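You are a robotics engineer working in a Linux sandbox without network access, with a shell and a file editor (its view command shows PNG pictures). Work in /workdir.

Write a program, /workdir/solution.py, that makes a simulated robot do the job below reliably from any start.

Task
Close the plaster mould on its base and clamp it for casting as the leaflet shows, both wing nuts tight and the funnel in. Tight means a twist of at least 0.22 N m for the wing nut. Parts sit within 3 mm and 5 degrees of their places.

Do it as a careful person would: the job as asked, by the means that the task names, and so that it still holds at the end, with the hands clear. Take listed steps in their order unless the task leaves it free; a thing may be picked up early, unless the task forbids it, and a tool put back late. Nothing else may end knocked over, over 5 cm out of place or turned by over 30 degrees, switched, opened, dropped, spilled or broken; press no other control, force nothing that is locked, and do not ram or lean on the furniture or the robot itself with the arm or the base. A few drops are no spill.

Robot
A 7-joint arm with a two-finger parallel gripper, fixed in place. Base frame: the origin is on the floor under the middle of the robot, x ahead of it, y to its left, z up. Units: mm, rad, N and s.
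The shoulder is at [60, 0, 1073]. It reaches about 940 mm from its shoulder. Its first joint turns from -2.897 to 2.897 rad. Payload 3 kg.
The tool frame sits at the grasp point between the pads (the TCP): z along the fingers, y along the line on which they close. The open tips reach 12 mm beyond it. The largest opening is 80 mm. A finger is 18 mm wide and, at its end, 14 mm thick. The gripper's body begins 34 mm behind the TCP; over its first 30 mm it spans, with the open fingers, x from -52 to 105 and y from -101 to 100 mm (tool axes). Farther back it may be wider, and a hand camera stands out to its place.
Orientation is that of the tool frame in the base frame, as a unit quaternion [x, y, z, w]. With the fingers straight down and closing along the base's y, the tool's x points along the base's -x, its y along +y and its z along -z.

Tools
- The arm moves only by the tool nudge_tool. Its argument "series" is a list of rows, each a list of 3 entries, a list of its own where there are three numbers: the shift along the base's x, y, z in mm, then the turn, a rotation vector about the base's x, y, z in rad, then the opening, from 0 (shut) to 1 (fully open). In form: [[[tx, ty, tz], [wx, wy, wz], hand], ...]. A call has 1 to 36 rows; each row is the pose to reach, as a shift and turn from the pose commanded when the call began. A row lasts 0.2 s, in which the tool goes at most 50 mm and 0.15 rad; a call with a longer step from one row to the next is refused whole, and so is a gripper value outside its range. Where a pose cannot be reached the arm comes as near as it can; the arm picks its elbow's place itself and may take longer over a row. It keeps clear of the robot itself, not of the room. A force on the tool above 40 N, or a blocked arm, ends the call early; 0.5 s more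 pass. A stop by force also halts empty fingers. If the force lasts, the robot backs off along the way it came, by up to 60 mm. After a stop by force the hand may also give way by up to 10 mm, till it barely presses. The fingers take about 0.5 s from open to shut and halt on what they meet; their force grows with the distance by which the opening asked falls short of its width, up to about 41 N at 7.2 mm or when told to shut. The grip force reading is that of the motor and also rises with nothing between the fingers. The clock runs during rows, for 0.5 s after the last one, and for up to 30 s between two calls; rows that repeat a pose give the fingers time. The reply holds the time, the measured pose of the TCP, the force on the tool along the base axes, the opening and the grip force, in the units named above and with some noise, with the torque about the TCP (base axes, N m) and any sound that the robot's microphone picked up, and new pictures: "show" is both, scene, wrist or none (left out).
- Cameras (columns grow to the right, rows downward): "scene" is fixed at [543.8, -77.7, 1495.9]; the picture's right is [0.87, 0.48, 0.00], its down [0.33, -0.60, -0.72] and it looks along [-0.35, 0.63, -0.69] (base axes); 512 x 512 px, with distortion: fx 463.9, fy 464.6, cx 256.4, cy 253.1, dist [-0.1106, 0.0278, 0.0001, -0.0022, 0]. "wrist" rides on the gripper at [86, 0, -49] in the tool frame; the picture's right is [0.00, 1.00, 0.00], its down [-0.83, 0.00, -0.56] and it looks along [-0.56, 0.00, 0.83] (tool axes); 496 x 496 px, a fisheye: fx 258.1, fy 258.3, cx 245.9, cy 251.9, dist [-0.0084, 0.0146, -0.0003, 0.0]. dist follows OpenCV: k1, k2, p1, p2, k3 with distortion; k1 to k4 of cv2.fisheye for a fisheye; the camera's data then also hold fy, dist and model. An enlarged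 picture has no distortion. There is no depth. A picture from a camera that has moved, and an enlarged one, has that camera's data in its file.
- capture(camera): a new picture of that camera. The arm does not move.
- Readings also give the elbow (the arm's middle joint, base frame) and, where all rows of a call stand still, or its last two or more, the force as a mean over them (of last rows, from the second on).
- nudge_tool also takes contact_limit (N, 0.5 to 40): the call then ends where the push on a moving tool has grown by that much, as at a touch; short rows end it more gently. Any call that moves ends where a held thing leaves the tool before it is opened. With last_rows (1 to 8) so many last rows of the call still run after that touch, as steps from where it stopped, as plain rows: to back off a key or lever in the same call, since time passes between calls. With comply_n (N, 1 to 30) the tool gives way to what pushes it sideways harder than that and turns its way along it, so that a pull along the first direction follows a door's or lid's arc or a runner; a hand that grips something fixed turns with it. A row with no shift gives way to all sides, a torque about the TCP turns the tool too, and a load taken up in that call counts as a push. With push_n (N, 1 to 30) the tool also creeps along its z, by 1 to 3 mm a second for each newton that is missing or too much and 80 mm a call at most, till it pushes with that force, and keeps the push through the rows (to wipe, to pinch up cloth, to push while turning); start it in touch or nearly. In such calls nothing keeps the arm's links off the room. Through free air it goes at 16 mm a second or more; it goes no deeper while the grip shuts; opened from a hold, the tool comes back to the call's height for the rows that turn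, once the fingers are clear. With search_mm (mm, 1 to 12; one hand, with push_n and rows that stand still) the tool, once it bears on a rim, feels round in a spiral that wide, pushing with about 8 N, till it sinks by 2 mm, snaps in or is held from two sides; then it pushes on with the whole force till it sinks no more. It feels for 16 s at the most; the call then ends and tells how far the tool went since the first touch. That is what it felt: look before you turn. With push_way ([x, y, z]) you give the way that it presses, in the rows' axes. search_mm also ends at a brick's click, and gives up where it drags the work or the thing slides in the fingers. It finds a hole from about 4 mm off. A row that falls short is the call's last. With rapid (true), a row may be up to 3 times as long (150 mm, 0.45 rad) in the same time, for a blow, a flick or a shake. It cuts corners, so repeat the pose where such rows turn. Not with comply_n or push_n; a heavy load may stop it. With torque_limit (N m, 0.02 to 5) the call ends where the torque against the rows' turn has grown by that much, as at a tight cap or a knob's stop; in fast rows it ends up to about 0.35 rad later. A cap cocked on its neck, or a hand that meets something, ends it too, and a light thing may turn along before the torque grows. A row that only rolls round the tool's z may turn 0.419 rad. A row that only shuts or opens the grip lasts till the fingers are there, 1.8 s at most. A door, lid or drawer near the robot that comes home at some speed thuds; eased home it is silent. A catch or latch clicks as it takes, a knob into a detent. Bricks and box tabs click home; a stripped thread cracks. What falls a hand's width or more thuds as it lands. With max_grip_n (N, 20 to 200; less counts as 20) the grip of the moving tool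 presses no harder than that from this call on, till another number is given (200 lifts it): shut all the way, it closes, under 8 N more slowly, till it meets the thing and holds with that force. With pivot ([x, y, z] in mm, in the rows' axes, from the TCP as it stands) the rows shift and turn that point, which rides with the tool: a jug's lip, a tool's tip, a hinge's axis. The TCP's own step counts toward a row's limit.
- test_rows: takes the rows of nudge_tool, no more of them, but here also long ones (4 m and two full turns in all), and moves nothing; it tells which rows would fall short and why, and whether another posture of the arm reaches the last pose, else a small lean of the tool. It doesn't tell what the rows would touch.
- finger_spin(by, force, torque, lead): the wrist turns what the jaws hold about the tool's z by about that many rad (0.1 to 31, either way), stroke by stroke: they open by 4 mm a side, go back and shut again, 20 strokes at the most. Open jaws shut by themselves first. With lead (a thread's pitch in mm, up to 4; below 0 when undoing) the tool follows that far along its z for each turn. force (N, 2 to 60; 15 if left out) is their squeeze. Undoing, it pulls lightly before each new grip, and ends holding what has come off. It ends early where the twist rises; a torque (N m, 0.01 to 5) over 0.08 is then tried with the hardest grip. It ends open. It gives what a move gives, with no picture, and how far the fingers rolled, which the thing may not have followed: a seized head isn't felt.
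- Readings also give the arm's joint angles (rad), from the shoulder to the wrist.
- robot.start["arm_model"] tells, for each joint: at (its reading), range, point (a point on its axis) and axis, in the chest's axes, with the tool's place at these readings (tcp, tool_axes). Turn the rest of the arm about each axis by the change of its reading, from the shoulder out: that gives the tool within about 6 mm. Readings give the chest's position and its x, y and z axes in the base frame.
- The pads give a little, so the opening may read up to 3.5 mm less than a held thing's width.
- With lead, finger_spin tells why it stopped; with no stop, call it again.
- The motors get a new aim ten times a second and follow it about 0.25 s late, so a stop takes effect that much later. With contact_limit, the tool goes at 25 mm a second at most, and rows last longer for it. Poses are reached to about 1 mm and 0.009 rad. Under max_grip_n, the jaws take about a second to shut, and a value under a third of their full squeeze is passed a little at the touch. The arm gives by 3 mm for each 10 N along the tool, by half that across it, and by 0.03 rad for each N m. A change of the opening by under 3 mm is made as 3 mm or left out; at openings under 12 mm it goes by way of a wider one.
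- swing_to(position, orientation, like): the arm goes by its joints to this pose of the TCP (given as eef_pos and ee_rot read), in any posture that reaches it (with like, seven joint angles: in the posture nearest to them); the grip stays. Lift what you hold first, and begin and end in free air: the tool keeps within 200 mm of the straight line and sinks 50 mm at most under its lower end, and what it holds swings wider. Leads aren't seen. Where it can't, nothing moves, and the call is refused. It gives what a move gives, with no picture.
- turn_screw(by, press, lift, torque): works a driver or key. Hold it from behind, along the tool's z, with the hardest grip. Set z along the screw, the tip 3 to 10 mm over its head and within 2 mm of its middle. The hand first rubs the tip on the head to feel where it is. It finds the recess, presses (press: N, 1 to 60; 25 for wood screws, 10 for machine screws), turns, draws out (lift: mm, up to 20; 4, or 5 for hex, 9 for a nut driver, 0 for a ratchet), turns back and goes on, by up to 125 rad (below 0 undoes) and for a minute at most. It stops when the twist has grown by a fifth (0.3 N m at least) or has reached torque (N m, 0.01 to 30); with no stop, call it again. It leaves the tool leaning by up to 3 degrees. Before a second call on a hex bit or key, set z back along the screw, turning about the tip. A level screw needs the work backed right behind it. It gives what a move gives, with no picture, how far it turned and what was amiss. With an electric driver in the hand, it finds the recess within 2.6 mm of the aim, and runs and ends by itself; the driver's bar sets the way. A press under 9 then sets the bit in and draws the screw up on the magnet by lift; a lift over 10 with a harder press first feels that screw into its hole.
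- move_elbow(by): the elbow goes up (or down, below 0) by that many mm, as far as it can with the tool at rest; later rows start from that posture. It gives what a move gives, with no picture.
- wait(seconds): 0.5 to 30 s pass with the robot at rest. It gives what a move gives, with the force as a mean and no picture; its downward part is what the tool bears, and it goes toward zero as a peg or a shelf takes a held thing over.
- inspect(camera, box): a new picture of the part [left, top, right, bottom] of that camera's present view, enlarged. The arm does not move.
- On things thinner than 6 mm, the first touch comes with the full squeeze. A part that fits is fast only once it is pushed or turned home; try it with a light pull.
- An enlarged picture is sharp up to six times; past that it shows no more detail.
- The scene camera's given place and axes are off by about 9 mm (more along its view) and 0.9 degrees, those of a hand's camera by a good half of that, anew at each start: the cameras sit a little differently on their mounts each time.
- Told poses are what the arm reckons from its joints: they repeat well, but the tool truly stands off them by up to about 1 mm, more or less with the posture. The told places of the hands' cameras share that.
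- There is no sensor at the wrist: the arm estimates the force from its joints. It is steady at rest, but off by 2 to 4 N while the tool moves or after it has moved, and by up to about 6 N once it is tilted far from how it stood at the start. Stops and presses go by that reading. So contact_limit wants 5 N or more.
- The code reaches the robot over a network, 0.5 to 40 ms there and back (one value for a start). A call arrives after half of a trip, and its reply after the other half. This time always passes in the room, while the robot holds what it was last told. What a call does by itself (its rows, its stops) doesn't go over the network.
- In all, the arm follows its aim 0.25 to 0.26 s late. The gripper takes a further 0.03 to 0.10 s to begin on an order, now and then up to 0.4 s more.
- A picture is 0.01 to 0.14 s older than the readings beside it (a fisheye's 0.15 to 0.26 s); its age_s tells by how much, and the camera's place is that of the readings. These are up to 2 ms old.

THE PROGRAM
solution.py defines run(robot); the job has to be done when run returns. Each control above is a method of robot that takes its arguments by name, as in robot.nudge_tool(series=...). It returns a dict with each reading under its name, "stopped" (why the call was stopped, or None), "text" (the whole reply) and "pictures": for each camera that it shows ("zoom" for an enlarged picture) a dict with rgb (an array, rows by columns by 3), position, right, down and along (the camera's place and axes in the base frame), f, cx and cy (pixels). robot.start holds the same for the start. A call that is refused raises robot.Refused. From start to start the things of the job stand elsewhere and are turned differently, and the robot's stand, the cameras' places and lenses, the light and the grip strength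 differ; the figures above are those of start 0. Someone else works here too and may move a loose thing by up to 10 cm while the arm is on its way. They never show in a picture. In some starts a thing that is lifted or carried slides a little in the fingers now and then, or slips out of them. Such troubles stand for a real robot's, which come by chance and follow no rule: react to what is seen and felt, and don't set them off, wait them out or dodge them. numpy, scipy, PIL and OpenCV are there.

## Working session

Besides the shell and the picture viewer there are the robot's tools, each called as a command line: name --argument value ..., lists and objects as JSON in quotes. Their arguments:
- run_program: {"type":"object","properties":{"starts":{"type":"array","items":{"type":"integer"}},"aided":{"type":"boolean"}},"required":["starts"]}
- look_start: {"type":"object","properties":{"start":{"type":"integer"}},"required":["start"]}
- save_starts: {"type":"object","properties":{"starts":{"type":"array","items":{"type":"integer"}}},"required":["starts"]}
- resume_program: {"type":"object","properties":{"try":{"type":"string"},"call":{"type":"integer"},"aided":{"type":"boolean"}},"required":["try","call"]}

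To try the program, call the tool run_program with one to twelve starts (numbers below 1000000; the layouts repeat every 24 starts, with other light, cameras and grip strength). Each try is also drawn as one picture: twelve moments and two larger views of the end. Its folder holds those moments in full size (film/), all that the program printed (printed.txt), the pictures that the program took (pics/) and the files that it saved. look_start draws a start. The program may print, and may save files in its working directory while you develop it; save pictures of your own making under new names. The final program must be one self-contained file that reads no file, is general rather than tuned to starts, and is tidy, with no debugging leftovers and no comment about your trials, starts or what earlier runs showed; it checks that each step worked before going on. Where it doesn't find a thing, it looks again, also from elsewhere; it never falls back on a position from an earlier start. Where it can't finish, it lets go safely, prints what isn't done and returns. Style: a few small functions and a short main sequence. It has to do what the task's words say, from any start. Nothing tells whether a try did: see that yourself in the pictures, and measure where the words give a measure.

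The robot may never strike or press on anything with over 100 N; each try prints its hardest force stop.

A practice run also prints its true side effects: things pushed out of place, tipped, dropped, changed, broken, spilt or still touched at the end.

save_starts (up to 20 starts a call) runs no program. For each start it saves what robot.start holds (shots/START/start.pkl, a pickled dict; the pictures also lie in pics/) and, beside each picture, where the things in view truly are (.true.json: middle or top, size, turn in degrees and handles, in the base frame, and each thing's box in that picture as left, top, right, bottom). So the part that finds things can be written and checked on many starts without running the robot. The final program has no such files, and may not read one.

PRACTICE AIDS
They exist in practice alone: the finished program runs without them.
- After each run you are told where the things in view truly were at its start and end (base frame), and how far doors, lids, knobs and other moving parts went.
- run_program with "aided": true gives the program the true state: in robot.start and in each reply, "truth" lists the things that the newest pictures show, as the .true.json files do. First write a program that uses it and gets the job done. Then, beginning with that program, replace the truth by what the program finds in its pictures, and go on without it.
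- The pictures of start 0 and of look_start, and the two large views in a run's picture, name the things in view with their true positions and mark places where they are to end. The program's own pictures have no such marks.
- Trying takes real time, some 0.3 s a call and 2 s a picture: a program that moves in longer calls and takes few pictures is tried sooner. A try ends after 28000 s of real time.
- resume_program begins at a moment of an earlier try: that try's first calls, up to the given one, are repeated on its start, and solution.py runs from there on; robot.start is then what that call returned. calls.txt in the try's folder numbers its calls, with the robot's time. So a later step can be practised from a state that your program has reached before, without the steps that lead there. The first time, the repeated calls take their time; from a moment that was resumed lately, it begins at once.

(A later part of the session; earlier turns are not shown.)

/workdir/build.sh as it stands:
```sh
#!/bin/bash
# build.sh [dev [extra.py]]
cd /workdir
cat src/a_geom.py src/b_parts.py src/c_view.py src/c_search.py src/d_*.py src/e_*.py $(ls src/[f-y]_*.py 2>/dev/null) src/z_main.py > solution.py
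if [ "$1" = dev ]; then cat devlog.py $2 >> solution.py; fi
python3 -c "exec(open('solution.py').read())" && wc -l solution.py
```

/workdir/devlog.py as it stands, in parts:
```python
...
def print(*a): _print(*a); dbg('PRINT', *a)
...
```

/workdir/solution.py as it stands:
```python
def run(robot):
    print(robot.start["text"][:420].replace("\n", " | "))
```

resume_program --try "063_start733" --call 135

```text
start 733: the program ran to its end; ended at 249 s after 0 calls; force stops 1, the hardest at 40 N; side effects: mo half is still touched; picture: runs/068_start733/film.png
truly, at the start (base frame, mm): plaster foot plug middle [119.0, 636.0, 761.0], turned 97.0 degrees; plaster mould half middle [246.0, 857.0, 802.0], turned 159.0 degrees; plaster mould half middle [479.0, 536.0, 802.0], turned 103.0 degrees; mould yoke middle [333.0, 441.0, 773.0], turned 45.0 degrees; mould yoke middle [606.0, 512.0, 773.0], turned -64.0 degrees; plaster collar middle [26.0, 731.0, 763.0], turned 37.0 degrees; clamp bar middle [474.0, 370.0, 758.0], turned 43.0 degrees; slip funnel middle [112.0, 824.0, 788.0], turned 136.0 degrees; wing nut middle [157.0, 781.0, 791.0], turned 46.0 degrees; wing nut middle [191.0, 747.0, 791.0], turned 46.0 degrees; casting base middle [325.0, 636.0, 835.0], turned -45.0 degrees
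truly, at the end (base frame, mm): plaster mould half middle [313.0, 624.0, 821.0], turned 135.0 degrees; plaster mould half middle [339.0, 651.0, 820.0], turned -45.0 degrees; mould yoke middle [333.0, 441.0, 773.0], turned 45.0 degrees; plaster collar middle [26.0, 731.0, 763.0], turned 37.0 degrees; clamp bar middle [474.0, 370.0, 758.0], turned 43.0 degrees; slip funnel middle [112.0, 824.0, 788.0], turned 136.0 degrees; wing nut middle [157.0, 781.0, 791.0], turned 46.0 degrees; wing nut middle [191.0, 747.0, 791.0], turned 46.0 degrees; casting base middle [325.0, 636.0, 835.0], turned -45.0 degrees; funnel rest middle [148.0, 789.0, 768.0], turned -44.0 degrees; leaflet middle [524.0, 815.0, 883.0], turned -46.0 degrees
truly, parts that move: spares box back clip turns from 0 (shut) to 120 (open) degrees: 0 at the start, 0 to 0 on the way, 0 at the end
time: 249.2 | eef_pos: [307.3, 619.0, 867.1] | ee_rot: [0.923, -0.384, 0.001, -0.001] | ft_force: [0.9, 0.5, -1.0] | moment: [-0.05, 0.19, -0.08] | gripper_width: 33.2 | gripper_force: 27.4 | joint angles: [1.065, 0.611, 0.141, 1.747, -0.119, 0.791, -1.089] | elbow: [170.0, 223.0, 1284.9] | joints allow a turn about the tool's z of: [3.665, -2.967] | chest position: [0.1, -0.1, 1073.0] | chest axes: [[1.0, 0.0, 0.0], [0.0, 1.0, 0.0], [0.0
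```

resume_program --try "063_start733" --call 210

```text
start 733: the program ran to its end; ended at 353 s after 0 calls; force stops 0; side effects: mo collar is still touched; picture: runs/069_start733/film.png
truly, at the start (base frame, mm): plaster foot plug middle [119.0, 636.0, 761.0], turned 97.0 degrees; plaster mould half middle [246.0, 857.0, 802.0], turned 159.0 degrees; plaster mould half middle [479.0, 536.0, 802.0], turned 103.0 degrees; mould yoke middle [333.0, 441.0, 773.0], turned 45.0 degrees; mould yoke middle [606.0, 512.0, 773.0], turned -64.0 degrees; plaster collar middle [26.0, 731.0, 763.0], turned 37.0 degrees; clamp bar middle [474.0, 370.0, 758.0], turned 43.0 degrees; slip funnel middle [112.0, 824.0, 788.0], turned 136.0 degrees; wing nut middle [157.0, 781.0, 791.0], turned 46.0 degrees; wing nut middle [191.0, 747.0, 791.0], turned 46.0 degrees; casting base middle [325.0, 636.0, 835.0], turned -45.0 degrees
truly, at the end (base frame, mm): plaster mould half middle [312.0, 623.0, 820.0], turned 135.0 degrees; plaster mould half middle [338.0, 650.0, 820.0], turned -45.0 degrees; mould yoke middle [296.0, 665.0, 864.0], turned 135.0 degrees; mould yoke middle [354.0, 607.0, 864.0], turned -44.0 degrees; plaster collar middle [326.0, 637.0, 881.0], turned 7.0 degrees; clamp bar middle [474.0, 370.0, 758.0], turned 43.0 degrees; slip funnel middle [112.0, 824.0, 788.0], turned 136.0 degrees; wing nut middle [157.0, 781.0, 791.0], turned 46.0 degrees; wing nut middle [191.0, 747.0, 791.0], turned 46.0 degrees; casting base middle [325.0, 636.0, 835.0], turned -45.0 degrees; funnel rest middle [148.0, 789.0, 768.0], turned -44.0 degrees; leaflet middle [524.0, 815.0, 883.0], turned -46.0 degrees
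truly, parts that move: spares box back clip turns from 0 (shut) to 120 (open) degrees: 0 at the start, 0 to 0 on the way, 0 at the end
time: 353.1 | eef_pos: [324.6, 637.3, 887.5] | ee_rot: [0.966, -0.259, 0.0, -0.003] | ft_force: [-0.3, -0.2, 9.2] | moment: [-0.11, -0.18, -0.08] | gripper_width: 55.2 | gripper_force: 27.9 | joint angles: [1.124, 0.639, 0.063, 1.634, -0.047, 0.867, -1.412] | elbow: [165.0, 232.0, 1277.9] | joints allow a turn about the tool's z of: [4.014, -2.618] | chest position: [-0.0, -0.3, 1073.0] | chest axes: [[1.0, 0.0, 0.0001], [0.0, 1.0, 0.0002
```

```bash
cd /workdir && ./build.sh && wc -l solution.py && md5sum solution.py final_v4.py && python -c "import ast,sys; ast.parse(open('solution.py').read()); print('ok')"
```

```text
1597 solution.py
1597 solution.py
42aa5ff5cf8cb8271e0bd88bdb319ace  solution.py
42aa5ff5cf8cb8271e0bd88bdb319ace  final_v4.py
ok
```

```bash
cd /workdir && sed -n 1,560p solution.py
```

```text
"""Closes the plaster mould on its base and clamps it, in the order of the leaflet.

Every part has a small solid model. Its edges are matched with those in the pictures, on the
table, in the fingers and on the mould, and each step is checked before the next one begins.
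Units are mm, rad and N; a pose is a 4 x 4 matrix.
"""
from collections import namedtuple
from contextlib import contextmanager
from dataclasses import dataclass
from functools import lru_cache
from itertools import cycle, islice, product

import cv2
import numpy as np
from numpy.linalg import inv, norm
from scipy import fft
from scipy.optimize import least_squares
from scipy.spatial.transform import Rotation

DEG = np.pi / 180


class Trouble(Exception):
    """A step did not work."""


# ---------------------------------------------------------------- poses

def pose(x=0.0, y=0.0, z=0.0, rx=0.0, ry=0.0, rz=0.0):
    T = np.eye(4)
    T[:3, :3] = Rotation.from_rotvec([rx, ry, rz]).as_matrix()
    T[:3, 3] = x, y, z
    return T


def apply(T, points):
    return np.asarray(points, float) @ T[:3, :3].T + T[:3, 3]


def turn_of(T):
    return Rotation.from_matrix(T[:3, :3]).as_rotvec()


def heading(T):
    return np.arctan2(T[1, 0], T[0, 0])


def wrapped(angle, period=2 * np.pi):
    return (angle + period / 2) % period - period / 2


def nudged(T, shift=(0, 0, 0), turn=(0, 0, 0)):
    """The pose shifted, and turned about its own origin, in the room's axes."""
    return pose(*T[:3, 3] + shift, *turn) @ pose(*-T[:3, 3]) @ T


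def tilt(T, up=1):
    """The angle between the pose's z axis and straight up (or down, for -1)."""
    return np.arccos(np.clip(up * T[2, 2], -1, 1))


def righted(T, left=0.0, up=1):
    """The pose turned the shortest way till only so much of its tilt is left."""
    return nudged(T, turn=unit(np.cross(T[:3, 2], [0, 0, up])) * max(0, tilt(T, up) - left))


def apart(A, B):
    """The distance (mm) and the angle (degrees) between two poses."""
    return norm(A[:3, 3] - B[:3, 3]), norm(turn_of(A @ inv(B))) / DEG


def unit(v):
    return v / np.maximum(norm(v, axis=-1, keepdims=True), 1e-9)


# ---------------------------------------------------------------- solid models

def line(a, b):
    """Points along a straight edge, each with its direction."""
    a, b = np.array(a, float), np.array(b, float)
    n = max(2, int(norm(b - a) / (2 + norm(b - a) / 60)))
    points = a + (np.arange(n)[:, None] + 0.5) / n * (b - a)
    return np.hstack([points, np.tile(unit(b - a), (n, 1))])


class Prism:
    """A convex outline of (u, z) corners, drawn out along a level axis: y if u is x, or x if u is y."""

    def __init__(self, corners, span, along=1):
        self.corners, self.span, self.along = np.array(corners, float), span, along
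        inward = unit(np.roll(self.corners, -1, 0) - self.corners)[:, ::-1] * [-1, 1]
        self.inward = inward * np.sign(inward[0] @ (self.corners.mean(0) - self.corners[0]))
        self.offset = (self.inward * self.corners).sum(1)

    def depth(self, P):
        depth = np.minimum(P[..., self.along] - self.span[0], self.span[1] - P[..., self.along])
        for (a, b), offset in zip(self.inward, self.offset):
            depth = np.minimum(depth, a * P[..., 1 - self.along] + b * P[..., 2] - offset)
        return depth

    def creases(self):
        near, far = (np.insert(self.corners, self.along, end, axis=1) for end in self.span)
        return np.vstack([line(a, b) for a, b in (*zip(near, far), *zip(near, np.roll(near, 1, 0)),
                                                  *zip(far, np.roll(far, 1, 0)))])

    def outline(self, eye):
        return []


def box(x, y, z):
    return Prism([(x[0], z[0]), (x[1], z[0]), (x[1], z[1]), (x[0], z[1])], sorted(y))


class Round:
    """A body of revolution about an upright axis; its profile is a list of (z, radius)."""

    def __init__(self, *profile, x=0.0):
        self.z, self.r = np.array(profile, float).T
        self.x = x

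    def depth(self, P):
        side = np.interp(P[..., 2], self.z, self.r) - np.hypot(P[..., 0] - self.x, P[..., 1])
        return np.minimum(side, np.minimum(P[..., 2] - self.z[0], self.z[-1] - P[..., 2]))

    def creases(self):
        a = [np.linspace(0, 2 * np.pi, int(16 + 2 * r), endpoint=False) + 0.04 for r in self.r]
        return np.vstack([np.c_[self.x + r * np.cos(t), r * np.sin(t), z + 0 * t, -np.sin(t), np.cos(t), 0 * t]
                          for z, r, t in zip(self.z, self.r, a)])

    def outline(self, eye):
        lines, away = [], np.hypot(eye[0] - self.x, eye[1])
        for z0, r0, z1, r1 in zip(self.z, self.r, self.z[1:], self.r[1:]):
            cos = (r0 + (eye[2] - z0) * (r1 - r0) / max(z1 - z0, 1e-6)) / max(away, 1e-6)
            if z1 - z0 > 3 and abs(cos) < 0.95:
                for t in np.arctan2(eye[1], eye[0] - self.x) + np.array([1, -1]) * np.arccos(cos):
                    lines.append(line(*[[self.x + r * np.cos(t), r * np.sin(t), z] for z, r in ((z0, r0), (z1, r1))]))
        return lines


class Shape:
    """Solids less holes, with the edges that a picture can show."""

    def __init__(self, solids, holes=(), drawn=()):
        self.solids, self.holes = solids, holes
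        edges = np.vstack([s.creases() for s in (*solids, *holes)])
        u = unit(np.cross(edges[:, 3:], [0.48, 0.6, 0.64]))
        v = np.cross(edges[:, 3:], u)
        share = np.mean([self.depth(edges[:, :3] + 0.4 * (np.cos(t) * u + np.sin(t) * v)) > 0
                         for t in np.arange(36) * 10 * DEG], axis=0)
        self.creases = np.vstack([edges[(abs(share - 0.5) > 0.07) & (abs(share - 0.5) < 0.42)], *drawn])
        skin = np.vstack([edges] + [e for s in solids for eye in np.eye(3)[:2] * 1e4 for e in s.outline(eye)])[:, :3]
        self.skin = skin[self.depth(skin) > -0.1]
        self.low, self.high = self.skin.min(0), self.skin.max(0)
        self.middle, self.radius = (self.low + self.high) / 2, norm(self.high - self.low) / 2
        cloud = np.random.default_rng(0).uniform(self.low, self.high, (1500, 3))
        self.core = cloud[self.depth(cloud) > 1][:150]

    def depth(self, P):
        """How far inside the points lie; below 0 outside."""
        inside = np.max([s.depth(P) for s in self.solids], axis=0)
        return np.min([inside] + [-h.depth(P) for h in self.holes], axis=0)

    def depth_of_box(self, P):
        return np.minimum(P - self.low, self.high - P).min(-1)

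    def edges(self, eye):
        return np.vstack([self.creases] + [e for s in self.solids for e in s.outline(eye)])

    def hides(self, eye, points, slack=0.0):
        """Which of the points it hides from the eye."""
        ray = eye - points
        ray = np.where(abs(ray) < 1e-6, 1e-6, ray)
        ends = np.sort([(self.low - slack - 0.5 - points) / ray, (self.high + slack + 0.5 - points) / ray], axis=0)
        first, last = np.maximum(ends[0].max(1), 0), np.minimum(ends[1].min(1), 1)
        hidden = first < last
        t = first[hidden, None] + (last - first)[hidden, None] * np.linspace(0.02, 1, 40) ** 1.5
        hidden[hidden] = (self.depth(points[hidden, None] + t[..., None] * ray[hidden, None]) > 0.2 - slack).any(1)
        return hidden


def gap(a, where_a, b, where_b):
    """About how far apart two shapes are, 30 at the most; below 0 where they overlap."""
    least = 30.0
    for one, other, T in ((a, b, inv(where_b) @ where_a), (b, a, inv(where_a) @ where_b)):
        if other.depth_of_box(apply(T, one.middle)) < -one.radius - least:
            break
        P = apply(T, one.skin)
        P = P[other.depth_of_box(P) > -least]
        least = min(least, -other.depth(P).max(initial=-least))
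    return least


def lowest(shape, T):
    return apply(T, shape.skin)[:, 2].min()


def stood(shape, T):
    """The pose, shifted so that the shape's middle is over the origin and its lowest point on z = 0."""
    return pose(*-apply(T, shape.middle)[:2], -lowest(shape, T)) @ T


# ---------------------------------------------------------------- the parts, each standing on z = 0

def bore(radius, height, x=0.0):
    return Round((-1, radius), (0, radius), (height, radius), (height + 1, radius), x=x)


TABLE, SLAB, REST_TOP, STUD_X, SHOULDER_Z, STUD_TOP = 750, 18, 30, 78, 125, 152
STUD = (-3, 7), (0, 7), (SHOULDER_Z, 7), (SHOULDER_Z + 0.01, 3.9), (STUD_TOP - 1, 3.9), (STUD_TOP, 2.9)
CAVITY = (19.51, 21), (34, 26.4), (48, 27.7), (64, 24.5), (80, 15), (90, 11.5), (100, 13)
PARTING = (0, 24.6), (19.5, 24.6), *CAVITY, (100.01, 28.75), (105, 29.75)
WING = (8, 2.4), (18.6, 9), (20, 20), (17.6, 23), (12.9, 23), (8, 12)

BASE = Shape([box((-100, 100), (-85, 85), (-SLAB, -1.8)), Round((-3, 6), (0, 6), (5.5, 6), (7, 4.5)),
              Round(*STUD, x=-STUD_X), Round(*STUD, x=STUD_X)])
PLUG = Shape([Round((0, 24), (18, 24), (18.01, 15), (21, 13))], [bore(6.5, 7)])
HALF = Shape([box((-52, 52), (0, 42), (0, 105))], [Round((-1, 24.6), *PARTING, (106, 29.75))],
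             [line((s * r0, 0, z0), (s * r1, 0, z1))
              for (z0, r0), (z1, r1) in zip(PARTING, PARTING[1:]) for s in (1, -1)])
YOKE = Shape([box((-8, 8), (-51.5, 51.5), (0, 47))],
             [box((-20, 20), (-42.5, 42.5), (-12, 33)),
              Prism([(-46, -1), (46, -1), (42.5, 9), (-42.5, 9)], (-20, 20), 0)],
             [line((x, a * s, za), (x, b * s, zb)) for x in (-8, 8) for s in (1, -1)
              for a, za, b, zb in ((0, 33, 42.5, 33), (42.5, 33, 42.5, 9))])
COLLAR = Shape([Round((0, 26.5), (1.5, 28), (24.5, 28), (26, 26.5))], [bore(12.4, 26)])
BAR = Shape([box((-95, 95), (-19, 19), (0, 16))], [bore(4.75, 16, -STUD_X), bore(10, 16), bore(4.75, 16, STUD_X)])
NUT = Shape([Round((0, 9), (11, 9), (12, 8))] + [Prism(np.multiply(WING, (s, 1)), (-2, 2)) for s in (1, -1)],
            [bore(4.25, 12)])
FUNNEL = Shape([Round((-24, 7.4), (-12, 9.4), (-0.01, 9.4), (0, 14), (2.9, 14), (2.91, 9.25), (28, 28), (40, 28))],
               [Round((-25, 5.5), (-24, 5.5), (4, 5.5), (28, 25.3), (40, 25.3), (41, 25.3))])
REST = Shape([box((-80, 80), (-22, 22), (0, REST_TOP))])
LEAFLET = Shape([Prism([(-97, 0), (96, 0), (53, 265)], (-210, 210), 0)], [],
                [line((x0, 150 * up0 - 97, 265 * up0), (x1, 150 * up1 - 97, 265 * up1)) for x0, up0, x1, up1 in (
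                    (-201, 0.325, 201, 0.325), (-201, 0.615, 201, 0.615), (84, 0.05, 165, 0.05),
                    (84, 0.275, 165, 0.275), (84, 0.05, 84, 0.275), (165, 0.05, 165, 0.275))])


@lru_cache
def fingers(opening):
    """Both fingers in the tool's axes."""
    return Shape([Prism([(s * (opening / 2 + y), z) for y, z in outline], (-half, half), 0) for s in (1, -1)
                  for half, outline in ((9, ((0, 12), (14, 12), (14, -6), (0, -6))),
                                        (10.5, ((1, -6), (15, -6), (27, -24), (27, -34), (10, -34))))])


# The dark faces of the fingers, 40 mm apart, as the hand camera sees them.
PADS = Shape([box((-9.6, 8.4), (s * 20.1, s * 29.5), (-4.85, 10.55)) for s in (1, -1)])
PALM = Shape([box((-22, 22), (-102, 102), (-50, -34)), box((-30, 30), (-104, 104), (-105, -50)),
              box((-43, 43), (-90, 90), (-150, -100)), Round((-280, 49), (-150, 49)),
              box((-52, -28), (-18, 18), (-86, -44))])
CAMERA = Shape([Prism([(72, -50), (93, -44), (106, -62), (106, -76), (72, -76)], (-14, 14)),
                box((25, 85), (-6, 6), (-96, -60))])
# The wrist's housing and the end of the forearm, with x towards the elbow.
WRIST = Shape([Prism([(r * np.sin(a), r * np.cos(a)) for a in np.arange(15, 360, 30) * DEG], span)
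               for r, span in ((45, (-47, 20)), (50, (20, 120)))] + [box((0, 150), (60, 115), (-45, 45))])
DOWN = pose(rx=np.pi)


def tool_at(point, towards, pitch=0.0):
    """Fingers down at a point, the camera's side turned to a heading; a pitch below 0 lowers the camera."""
    return pose(*point, rz=towards) @ DOWN @ pose(ry=pitch)


# The tool's pose on the part before the jaws shut, and after: a part that is taken askew turns into line with them.
Grip = namedtuple("Grip", "start tool width opening cost swing", defaults=[0.0])


def grips(width, play, points, headings, pitches=(0, 12, -12, 24, -24, 36, -36), cost=0.0):
    """Ways to hold an upright part; a pitched hand is raised so that its fingertips come no lower."""
    found = []
    for (i, point), towards, pitch in product(enumerate(points), headings, np.multiply(pitches, DEG)):
        tool = pose(z=9 * abs(np.sin(pitch)) + 12 * np.cos(pitch) - 12) @ tool_at(point, towards * DEG, pitch)
        found.append(Grip(tool, tool, width, width + 2 * play, cost + abs(pitch) / (8 * DEG) + i / 2))
    return found


def leaning(plain, leans, play):
    """The grips with the hand leant sideways, to reach farther."""
    return [Grip(grip.tool @ pose(rx=side * lean * DEG), grip.tool, grip.width, min(78, grip.width + 2 * play),
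                 grip.cost + lean / 3) for grip in plain for lean in leans for side in (1, -1)]


def bite(shape, tool, width):
    """How much of the pads bears on the shape when they shut to this width: 1 if both bear fully."""
    pad = np.array(list(product(np.linspace(-9, 8, 10), [width / 2 - 1], np.linspace(-4, 10.5, 8))))
    return min(np.mean(shape.depth(apply(tool, pad * [1, side, 1])) > 0) for side in (1, -1))


def pinch(kind, where, waist, side, pitch, lean, skew=0.0, tip=0.0, aside=0.0, along=0.0, back=0.0):
    """A grip across a waist of a part that lies anyhow; None if the waist is steep or the hand does not fit round it.

    The hand leans by a share of the waist's slope; it may also start askew, tipped, off centre and farther back.
    """
    point, axis, width = waist
    across, opening = where[:3, :3] @ axis, min(80, round(width + 14 + 28 * abs(skew) + 2 * abs(aside)))
    slope, level, middle = np.arcsin(np.clip(across[2], -1, 1)), unit(across * [1, 1, 0]), apply(where, point)
    if abs(slope) > 0.5:
        return None
    tool = tool_at(middle, np.arctan2(level[1], level[0]) + side * np.pi / 2, pitch * DEG)
    tool = nudged(tool, along * np.cross(level, Z) + back * Z, lean * slope * np.cross(level, Z))
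    lift = max(0, lowest(kind.shape, where) + 1.2 - lowest(fingers(opening), tool @ pose(rx=tip)))
    start = inv(where) @ pose(*middle, rz=skew) @ pose(*aside * level + lift * Z - middle) @ tool @ pose(rx=tip)
    hand = [(PALM, start), (CAMERA, start)] + [(fingers(opening), start @ pose(z=-way)) for way in (0, 12)]
    if lift > 9 or any(gap(*part, kind.shape, np.eye(4)) < 1 + abs(aside) / 12 for part in hand):
        return None
    cost = abs(pitch) / 25 + lift / 6 + 4 * abs(slope) * (2 - lean) + 6 * (abs(skew) + abs(tip))
    return Grip(start, inv(where) @ pose(z=lift) @ tool, width, opening, cost + (abs(aside) + abs(along) + back) / 8)


@lru_cache
def pinches(kind, up):
    """The plain ways to hold a fallen part, given which way is up in its own axes."""
    where = pose(0, 0, 0, *Rotation.align_vectors([Z], [up])[0].as_rotvec())
    found = (pinch(kind, where, waist, side, pitch, lean) for waist in kind.waists for side in (1, -1)
             for pitch in range(-35, 56, 10) for lean in ((0, 1) if abs(np.dot(up, waist[1])) > 0.08 else (1,)))
    return [grip for grip in found if grip]


def diameters(z, width):
    return [((0, 0, z), (np.cos(a * DEG), np.sin(a * DEG), 0), width) for a in range(0, 180, 15)]


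# Colours are ranges of hue (degrees), saturation and brightness (the table's is 1).
WHITE, SLATE = ((-180, 180), (0, 0.22), (0.3, 9)), ((-180, 180), (0, 0.35), (0, 0.68))
RED, BLUE = ((-20, 15), (0.3, 1), (0.1, 9)), ((-175, -115), (0.25, 1), (0.05, 9))
WOOD, BRASS = ((10, 50), (0.24, 0.75), (0.1, 9)), ((18, 65), (0.5, 1), (0.1, 9))
ROUND, X, Y, Z = range(0, 360, 15), *np.eye(3)


@dataclass(eq=False)
class Kind:
    name: str
    shape: Shape
    colour: tuple
    turns: list             # the headings that are searched
    grips: list = ()        # those that can set the part in its place
    rough_grips: list = ()  # those that can only fetch it
    waists: list = ()       # (point, axis, width) to pinch it by when it has fallen over
    rocks: float = 0        # the tilt from which it still settles upright
    falls: list = ()        # the turns about x and y to search when a white part has fallen


base = Kind("base", BASE, SLATE, range(0, 180, 3))
leaflet = Kind("leaflet", LEAFLET, WHITE, np.arange(-30, 31, 1.5))
rest = Kind("rest", REST, WOOD, range(0, 180, 3))
plug = Kind("plug", PLUG, WHITE, [0], rocks=30,
            grips=grips(48, 5, [(0, 0, 14.5)], ROUND),
            rough_grips=leaning(grips(48, 5, [(0, 0, 18.5)], ROUND, (0, 24), 4), (9,), 8),
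            waists=diameters(13, 48) + [((0, 0, 10), Z, 21)],
            falls=[(turn, 0) for turn in (20, 40, 65, 90, 150, 180)])
SIDES = grips(42, 10, [(23, 21, 87), (-23, 21, 87)], (0, 180), cost=6)
half = Kind("mould half", HALF, WHITE, range(0, 360, 5), rocks=12,
            grips=grips(34, 9, [(0, 25, 99)], (0, 180), (0,)),
            rough_grips=SIDES + leaning(SIDES, (9, 18, 26), 18),
            waists=[((x, 21, 80), Y, 42) for x in (30, -30)] + [((x, 2, 54), X, 26) for x in (39, -39)],
            falls=[(turn, 0) for turn in (18, -18, 75, -75, 90, -90, -105)] + [(0, 15), (0, -15), (0, 90), (0, -90)])
yoke = Kind("yoke", YOKE, RED, range(0, 180, 5), rocks=9,
            grips=grips(16, 6, [(0, 33, 47), (0, -33, 47)], (90, 270))
            + grips(16, 5, [(0, 43, 47), (0, -43, 47)], (90, 270), cost=5),
            rough_grips=leaning(grips(16, 6, [(0, 0, 42)], (90, 270), cost=3), (0, 10), 9),
            waists=[((0, y, z), Y, 9) for y in (47, -47) for z in (17, 21)]
            + [((0, y, 40), axis, width) for axis, width in ((X, 16), (Z, 14)) for y in (0, 28, -28)])
collar = Kind("collar", COLLAR, WHITE, [0], rocks=30,
              grips=grips(56, 5, [(0, 0, 19.5)], ROUND),
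              rough_grips=leaning(grips(56, 5, [(0, 0, 22)], ROUND, (0, 24), 4), (9,), 8),
              waists=diameters(16, 56) + [((0, 0, 13), Z, 26)],
              falls=[(turn, 0) for turn in (20, 40, 65, 90)])
bar = Kind("bar", BAR, WOOD, np.arange(0, 180, 2.5), rocks=60,
           grips=grips(38, 4, [(x, 0, 14.5) for x in (0, 20, -20, 40, -40)], (0, 180)),
           rough_grips=grips(38, 4, [(x, 0, 14.5) for x in (60, -60, 78, -78)], (0, 180), cost=3),
           waists=[((x, 0, 10), Y, 38) for x in (0, 40, -40, 78, -78)] + [((0, y, 8), Z, 16) for y in (12, -12)])
nut = Kind("wing nut", NUT, BRASS, range(0, 180, 10), rocks=24,
           grips=grips(40, 5, [(0, 0, 21)], (90, 270), (0,)),
           rough_grips=grips(40, 5, [(0, 0, 21)], (90, 270)) + grips(18, 4, [(0, 0, 14)], (0, 180, 25, -25, 155, 205)),
           waists=[((0, 0, 16), X, 40), ((0, 0, 12), Y, 18), ((0, 0, 9), Z, 18)])
funnel = Kind("funnel", FUNNEL, BLUE, [0],
              grips=grips(56, 5, [(0, 0, 38)], ROUND),
              waists=diameters(34, 56) + diameters(-13, 17.5))

# A step's place is in the base's axes: x along the studs, y towards the leaflet. The part is checked from its
# hover; the hand stands off towards the camera's side where the part would hide the base.
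Step = namedtuple("Step", "name kind place hover stand_off", defaults=[0])
BAR_TOP, NUT_START, THREAD = 142, 149.4, 1.25
STEPS = [Step("foot plug", plug, pose(), pose(z=22)),
         Step("rear half", half, pose(), pose(0, 12, 28)),
         Step("front half", half, pose(rz=np.pi), pose(0, -20, 28)),
         Step("first yoke", yoke, pose(41, 0, 72.5), pose(z=48)),
         Step("second yoke", yoke, pose(-41, 0, 72.5), pose(z=48)),
         Step("collar", collar, pose(z=100), pose(z=28)),
         Step("clamp bar", bar, pose(z=126), pose(0, -45, 43), 45),
         Step("first wing nut", nut, pose(-STUD_X, 0, NUT_START), pose(z=15)),
         Step("second wing nut", nut, pose(STUD_X, 0, NUT_START), pose(z=15)),
         Step("funnel", funnel, pose(z=BAR_TOP), pose(z=36))]


# ---------------------------------------------------------------- pictures

class View:
    """A picture, its camera's pose, and the bodies known to be in the way, each as (shape, pose)."""

    def __init__(self, picture, camera, white, tool=None, opening=0):
        self.data, self.camera, self.tool, self.clear_side = picture, camera, tool, np.array([0, 0, 1])
        self.blockers = self.hand = [] if tool is None else [(fingers(round(opening)), tool)]
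        if tool is not None:
            self.clear_side = np.cross(*apply(inv(camera) @ tool, [(22, 50, -32), (22, -50, -32)]))
        self.image = (picture["rgb"] / white).astype(np.float32)
        hue, saturation, value = np.moveaxis(cv2.cvtColor(cv2.blur(self.image, (3, 3)), cv2.COLOR_RGB2HSV), -1, 0)
        self.hsv = wrapped(hue, 360), saturation, value / np.percentile(value[::4, ::4], 90)
        grain = self.image - cv2.GaussianBlur(self.image, (0, 0), 1.5)
        self.grain = float(np.clip(np.percentile(abs(grain[::3, ::3]), 45), 0.5, 3))

    def pixels(self, P):
        """Pixels of points given in the camera's axes."""
        return project(self.data, P)

    def sample(self, image, pixels):
        x, y = np.moveaxis(pixels.astype(np.float32), -1, 0)
        return cv2.remap(image, x, y, cv2.INTER_LINEAR, borderMode=cv2.BORDER_REPLICATE)

    def shows(self, P):
        size = np.array(self.image.shape[1::-1])
        inside = (abs(self.pixels(P) - size / 2) < size / 2 - 4).all(-1)
        return inside & (P[..., 2] > 0.4 * norm(P, axis=-1)) & (P @ self.clear_side > 0)

    def tinted(self, colour):
        """1 where the picture has this colour."""
        return np.all([(low <= v) & (v <= high) for v, (low, high) in zip(self.hsv, colour)], axis=0).astype(np.float32)

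    def uncovered(self, points, T):
        """Those of the points, at the pose T in the camera's axes, that nothing else hides."""
        points = points[self.shows(apply(T, points[:, :3]))]
        for other, where in self.blockers:
            to_other = inv(where) @ self.camera
            points = points[~other.hides(to_other[:3, 3], apply(to_other @ T, points[:, :3]), slack=0.8)]
        return points

    def visible_edges(self, shape, T):
        eye = inv(T)[:3, 3]
        edges = self.uncovered(shape.edges(eye), T)
        return edges[~shape.hides(eye, edges[:, :3])]

    def match(self, edges, T, reach):
        """For each edge point: the picture's edge near it, the normal, mm per pixel, and how clear it is."""
        P = apply(T, edges[:, :3])
        at = self.pixels(P)
        along = self.pixels(P + edges[:, 3:] @ T[:3, :3].T) - at
        normal = unit(along)[:, ::-1] * [1, -1]
        across = unit(np.cross(P, edges[:, 3:] @ T[:3, :3].T))
        scale = 1 / np.maximum(abs(((self.pixels(P + across) - at) * normal).sum(1)), 1e-3)
        span = np.clip(reach / scale, 1.5, 60)
        steps = np.arange(-int(span.max()) - 5, int(span.max()) + 6)
        strip = np.mean([self.sample(self.image, (at + k * along)[:, None] + steps[:, None] * normal[:, None])
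                         for k in np.linspace(-1.2, 1.2, 7)], axis=0)
        slope = strip[:, 5:-3] - strip[:, 3:-5]
        sharp = np.minimum(norm(slope, axis=2), norm(slope - (strip[:, 8:] - strip[:, 6:-2]
                                                              + strip[:, 2:-6] - strip[:, :-8]) / 2, axis=2))
        slope, steps = norm(slope, axis=2), steps[5:-5]
        left, mid, right = slope[:, :-2], slope[:, 1:-1], slope[:, 2:]
        clear = sharp[:, 1:-1] ** 2 / (sharp[:, 1:-1] ** 2 + (5 * self.grain) ** 2) * ((mid >= left) & (mid > right))
        merit = clear * (1 + 0.1 * np.log1p(mid)) * np.maximum(1 - (steps / (span[:, None] + 1)) ** 2, 0)
        i = np.arange(len(P)), merit.argmax(1)
        found, bend = merit[i] > 0, np.maximum(2 * (2 * mid[i] - left[i] - right[i]), 1e-3)
        shift = steps[i[1]] + found * (right[i] - left[i]) / bend
        return at + shift[:, None] * normal, normal, scale, found * clear[i]


def colour_cast(picture):
    """The colour that the light and the camera give to the white table."""
    pixels = picture["rgb"].reshape(-1, 3)
    pixels = pixels[pixels.max(1) < 252]
    low, high = np.percentile(pixels.sum(1), (65, 90))
    white = np.median(pixels[(pixels.sum(1) >= low) & (pixels.sum(1) <= high)], axis=0)
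    return white / white.mean()


def told_pose(picture):
    axes = Rotation.from_matrix(np.c_[picture["right"], picture["down"], picture["along"]])
    return pose(*picture["position"], *axes.as_rotvec())


def project(camera, P):
    x, y, z = np.moveaxis(P, -1, 0)
    k = camera.get("dist", np.zeros(5))
    if camera.get("model") == "fisheye":
        r = np.maximum(np.hypot(x, y), 1e-9)
        t = np.arctan2(r, z)
        gain = t * np.polyval([k[3], k[2], k[1], k[0], 1], t * t) / r
        a, b = x * gain, y * gain
    else:
        x, y = x / np.maximum(z, 1), y / np.maximum(z, 1)
        r2 = x * x + y * y
        gain = np.polyval([k[4], k[1], k[0], 1], np.minimum(r2, 2))
        a = x * gain + 2 * k[2] * x * y + k[3] * (r2 + 2 * x * x)
        b = y * gain + 2 * k[3] * x * y + k[2] * (r2 + 2 * y * y)
    return np.stack([camera["f"] * a + camera["cx"], camera.get("fy", camera["f"]) * b + camera["cy"]], -1)


def fit(links, spread, reaches=(6, 4, 3, 2, 1.2, 0.8)):
    """Finds the numbers x that lay the models' edges on those of the pictures.

    A link is (view, shape, function of x that gives the shape's pose in the camera's axes);
    spread tells how far from 0 each number is expected. Returns x and the share of edges found.
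    """
    spread = np.array(spread, float)
    x, support = np.zeros(len(spread)), 0.0
    for reach in reaches:
        terms = []
        for view, shape, where in links:
            edges = view.visible_edges(shape, where(x))
            if len(edges) > 5:
                terms.append((view, where, edges[:, :3], *view.match(edges, where(x), reach)))
        if not terms:
            return x, 0.0
        scale, clear = (np.concatenate([t[i] for t in terms]) for i in (5, 6))

        def misses(x):
            return np.concatenate([((view.pixels(apply(where(x), P)) - at) * normal).sum(1)
                                   for view, where, P, at, normal, *_ in terms]) * scale

        J = np.array([misses(x + 1e-3 * s) - misses(x) for s in np.diag(spread)]).T / 1e-3
        start, step = misses(x), np.zeros(len(x))
        for width in (1.0, 0.6, 0.4, 0.3, 0.25):
            miss = start + J @ step
            weight = clear / (1 + (miss / (width * reach + 0.3 * scale)) ** 2) ** 2 / (0.3 * reach + 0.3 + scale) ** 2
            step -= np.linalg.solve(J.T * weight @ J + np.eye(len(x)), J.T * weight @ miss + x / spread + step)
        x = x + step * spread
        support = np.mean(clear * np.exp(-((start + J @ step) / (0.4 + 0.7 * scale)) ** 2))
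    return x, support


def edge_field(view, tint, plane, grid):
    """The picture's edges as if they lay in a plane: strength up to 1, and the direction doubled."""
    P = apply(inv(view.camera) @ plane, grid)
    at = view.pixels(P)
    flat = cv2.GaussianBlur(view.sample(view.image, at), (0, 0), 0.8)
    slope = cv2.Sobel(flat, -1, 1, 0, scale=1 / 8) + 1j * cv2.Sobel(flat, -1, 0, 1, scale=1 / 8)
    field = (slope ** 2).sum(2)
    field /= cv2.dilate(abs(field), np.ones((5, 5))) + (1.2 * view.grain) ** 2
    field *= view.shows(P) * cv2.dilate(view.sample(tint, at), np.ones((5, 5)))
    field = np.dstack([field.real, field.imag])
    return cv2.GaussianBlur(field, (0, 0), 1.0) - cv2.GaussianBlur(field, (0, 0), 3.0)


def search(views, kind, centre, reach, lying=None):
    """Yields poses round a centre, within reach (x, y), those first where the level edges fit the pictures best."""
    turns, lying = (kind.turns, np.eye(4)) if lying is None else (range(0, 360, 10), stood(kind.shape, lying))
    edges = kind.shape.edges(inv(lying)[:3, 2] * 1e4)
    level = np.hstack([apply(lying, edges[:, :3]), edges[:, 3:] @ lying[:3, :3].T])
    level, tints = level[abs(level[:, 5]) < 0.35], [view.tinted(kind.colour) for view in views]
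    cell = np.clip(np.sqrt(2 * kind.shape.radius) / 6, 1.2, 4)
    rim = int(norm(level[:, :2], axis=1).max() / cell) + 2
    nx, ny = (int(r / cell) for r in reach)
    grid = np.dstack(np.meshgrid(np.arange(-nx - rim, nx + rim + 1), np.arange(-ny - rim, ny + rim + 1), [0])) * cell
    size = [cv2.getOptimalDFTSize(n) for n in grid.shape[:2]]
    layers, scores, turns = [], [], np.multiply(turns, DEG)
    while len(level):
        top = level[:, 2] > level[:, 2].max() - 3.1
        if top.sum() > 12:
            plane = centre @ pose(z=level[top, 2].mean())
            field = sum(edge_field(view, tint, plane, grid) for view, tint in zip(views, tints))
```

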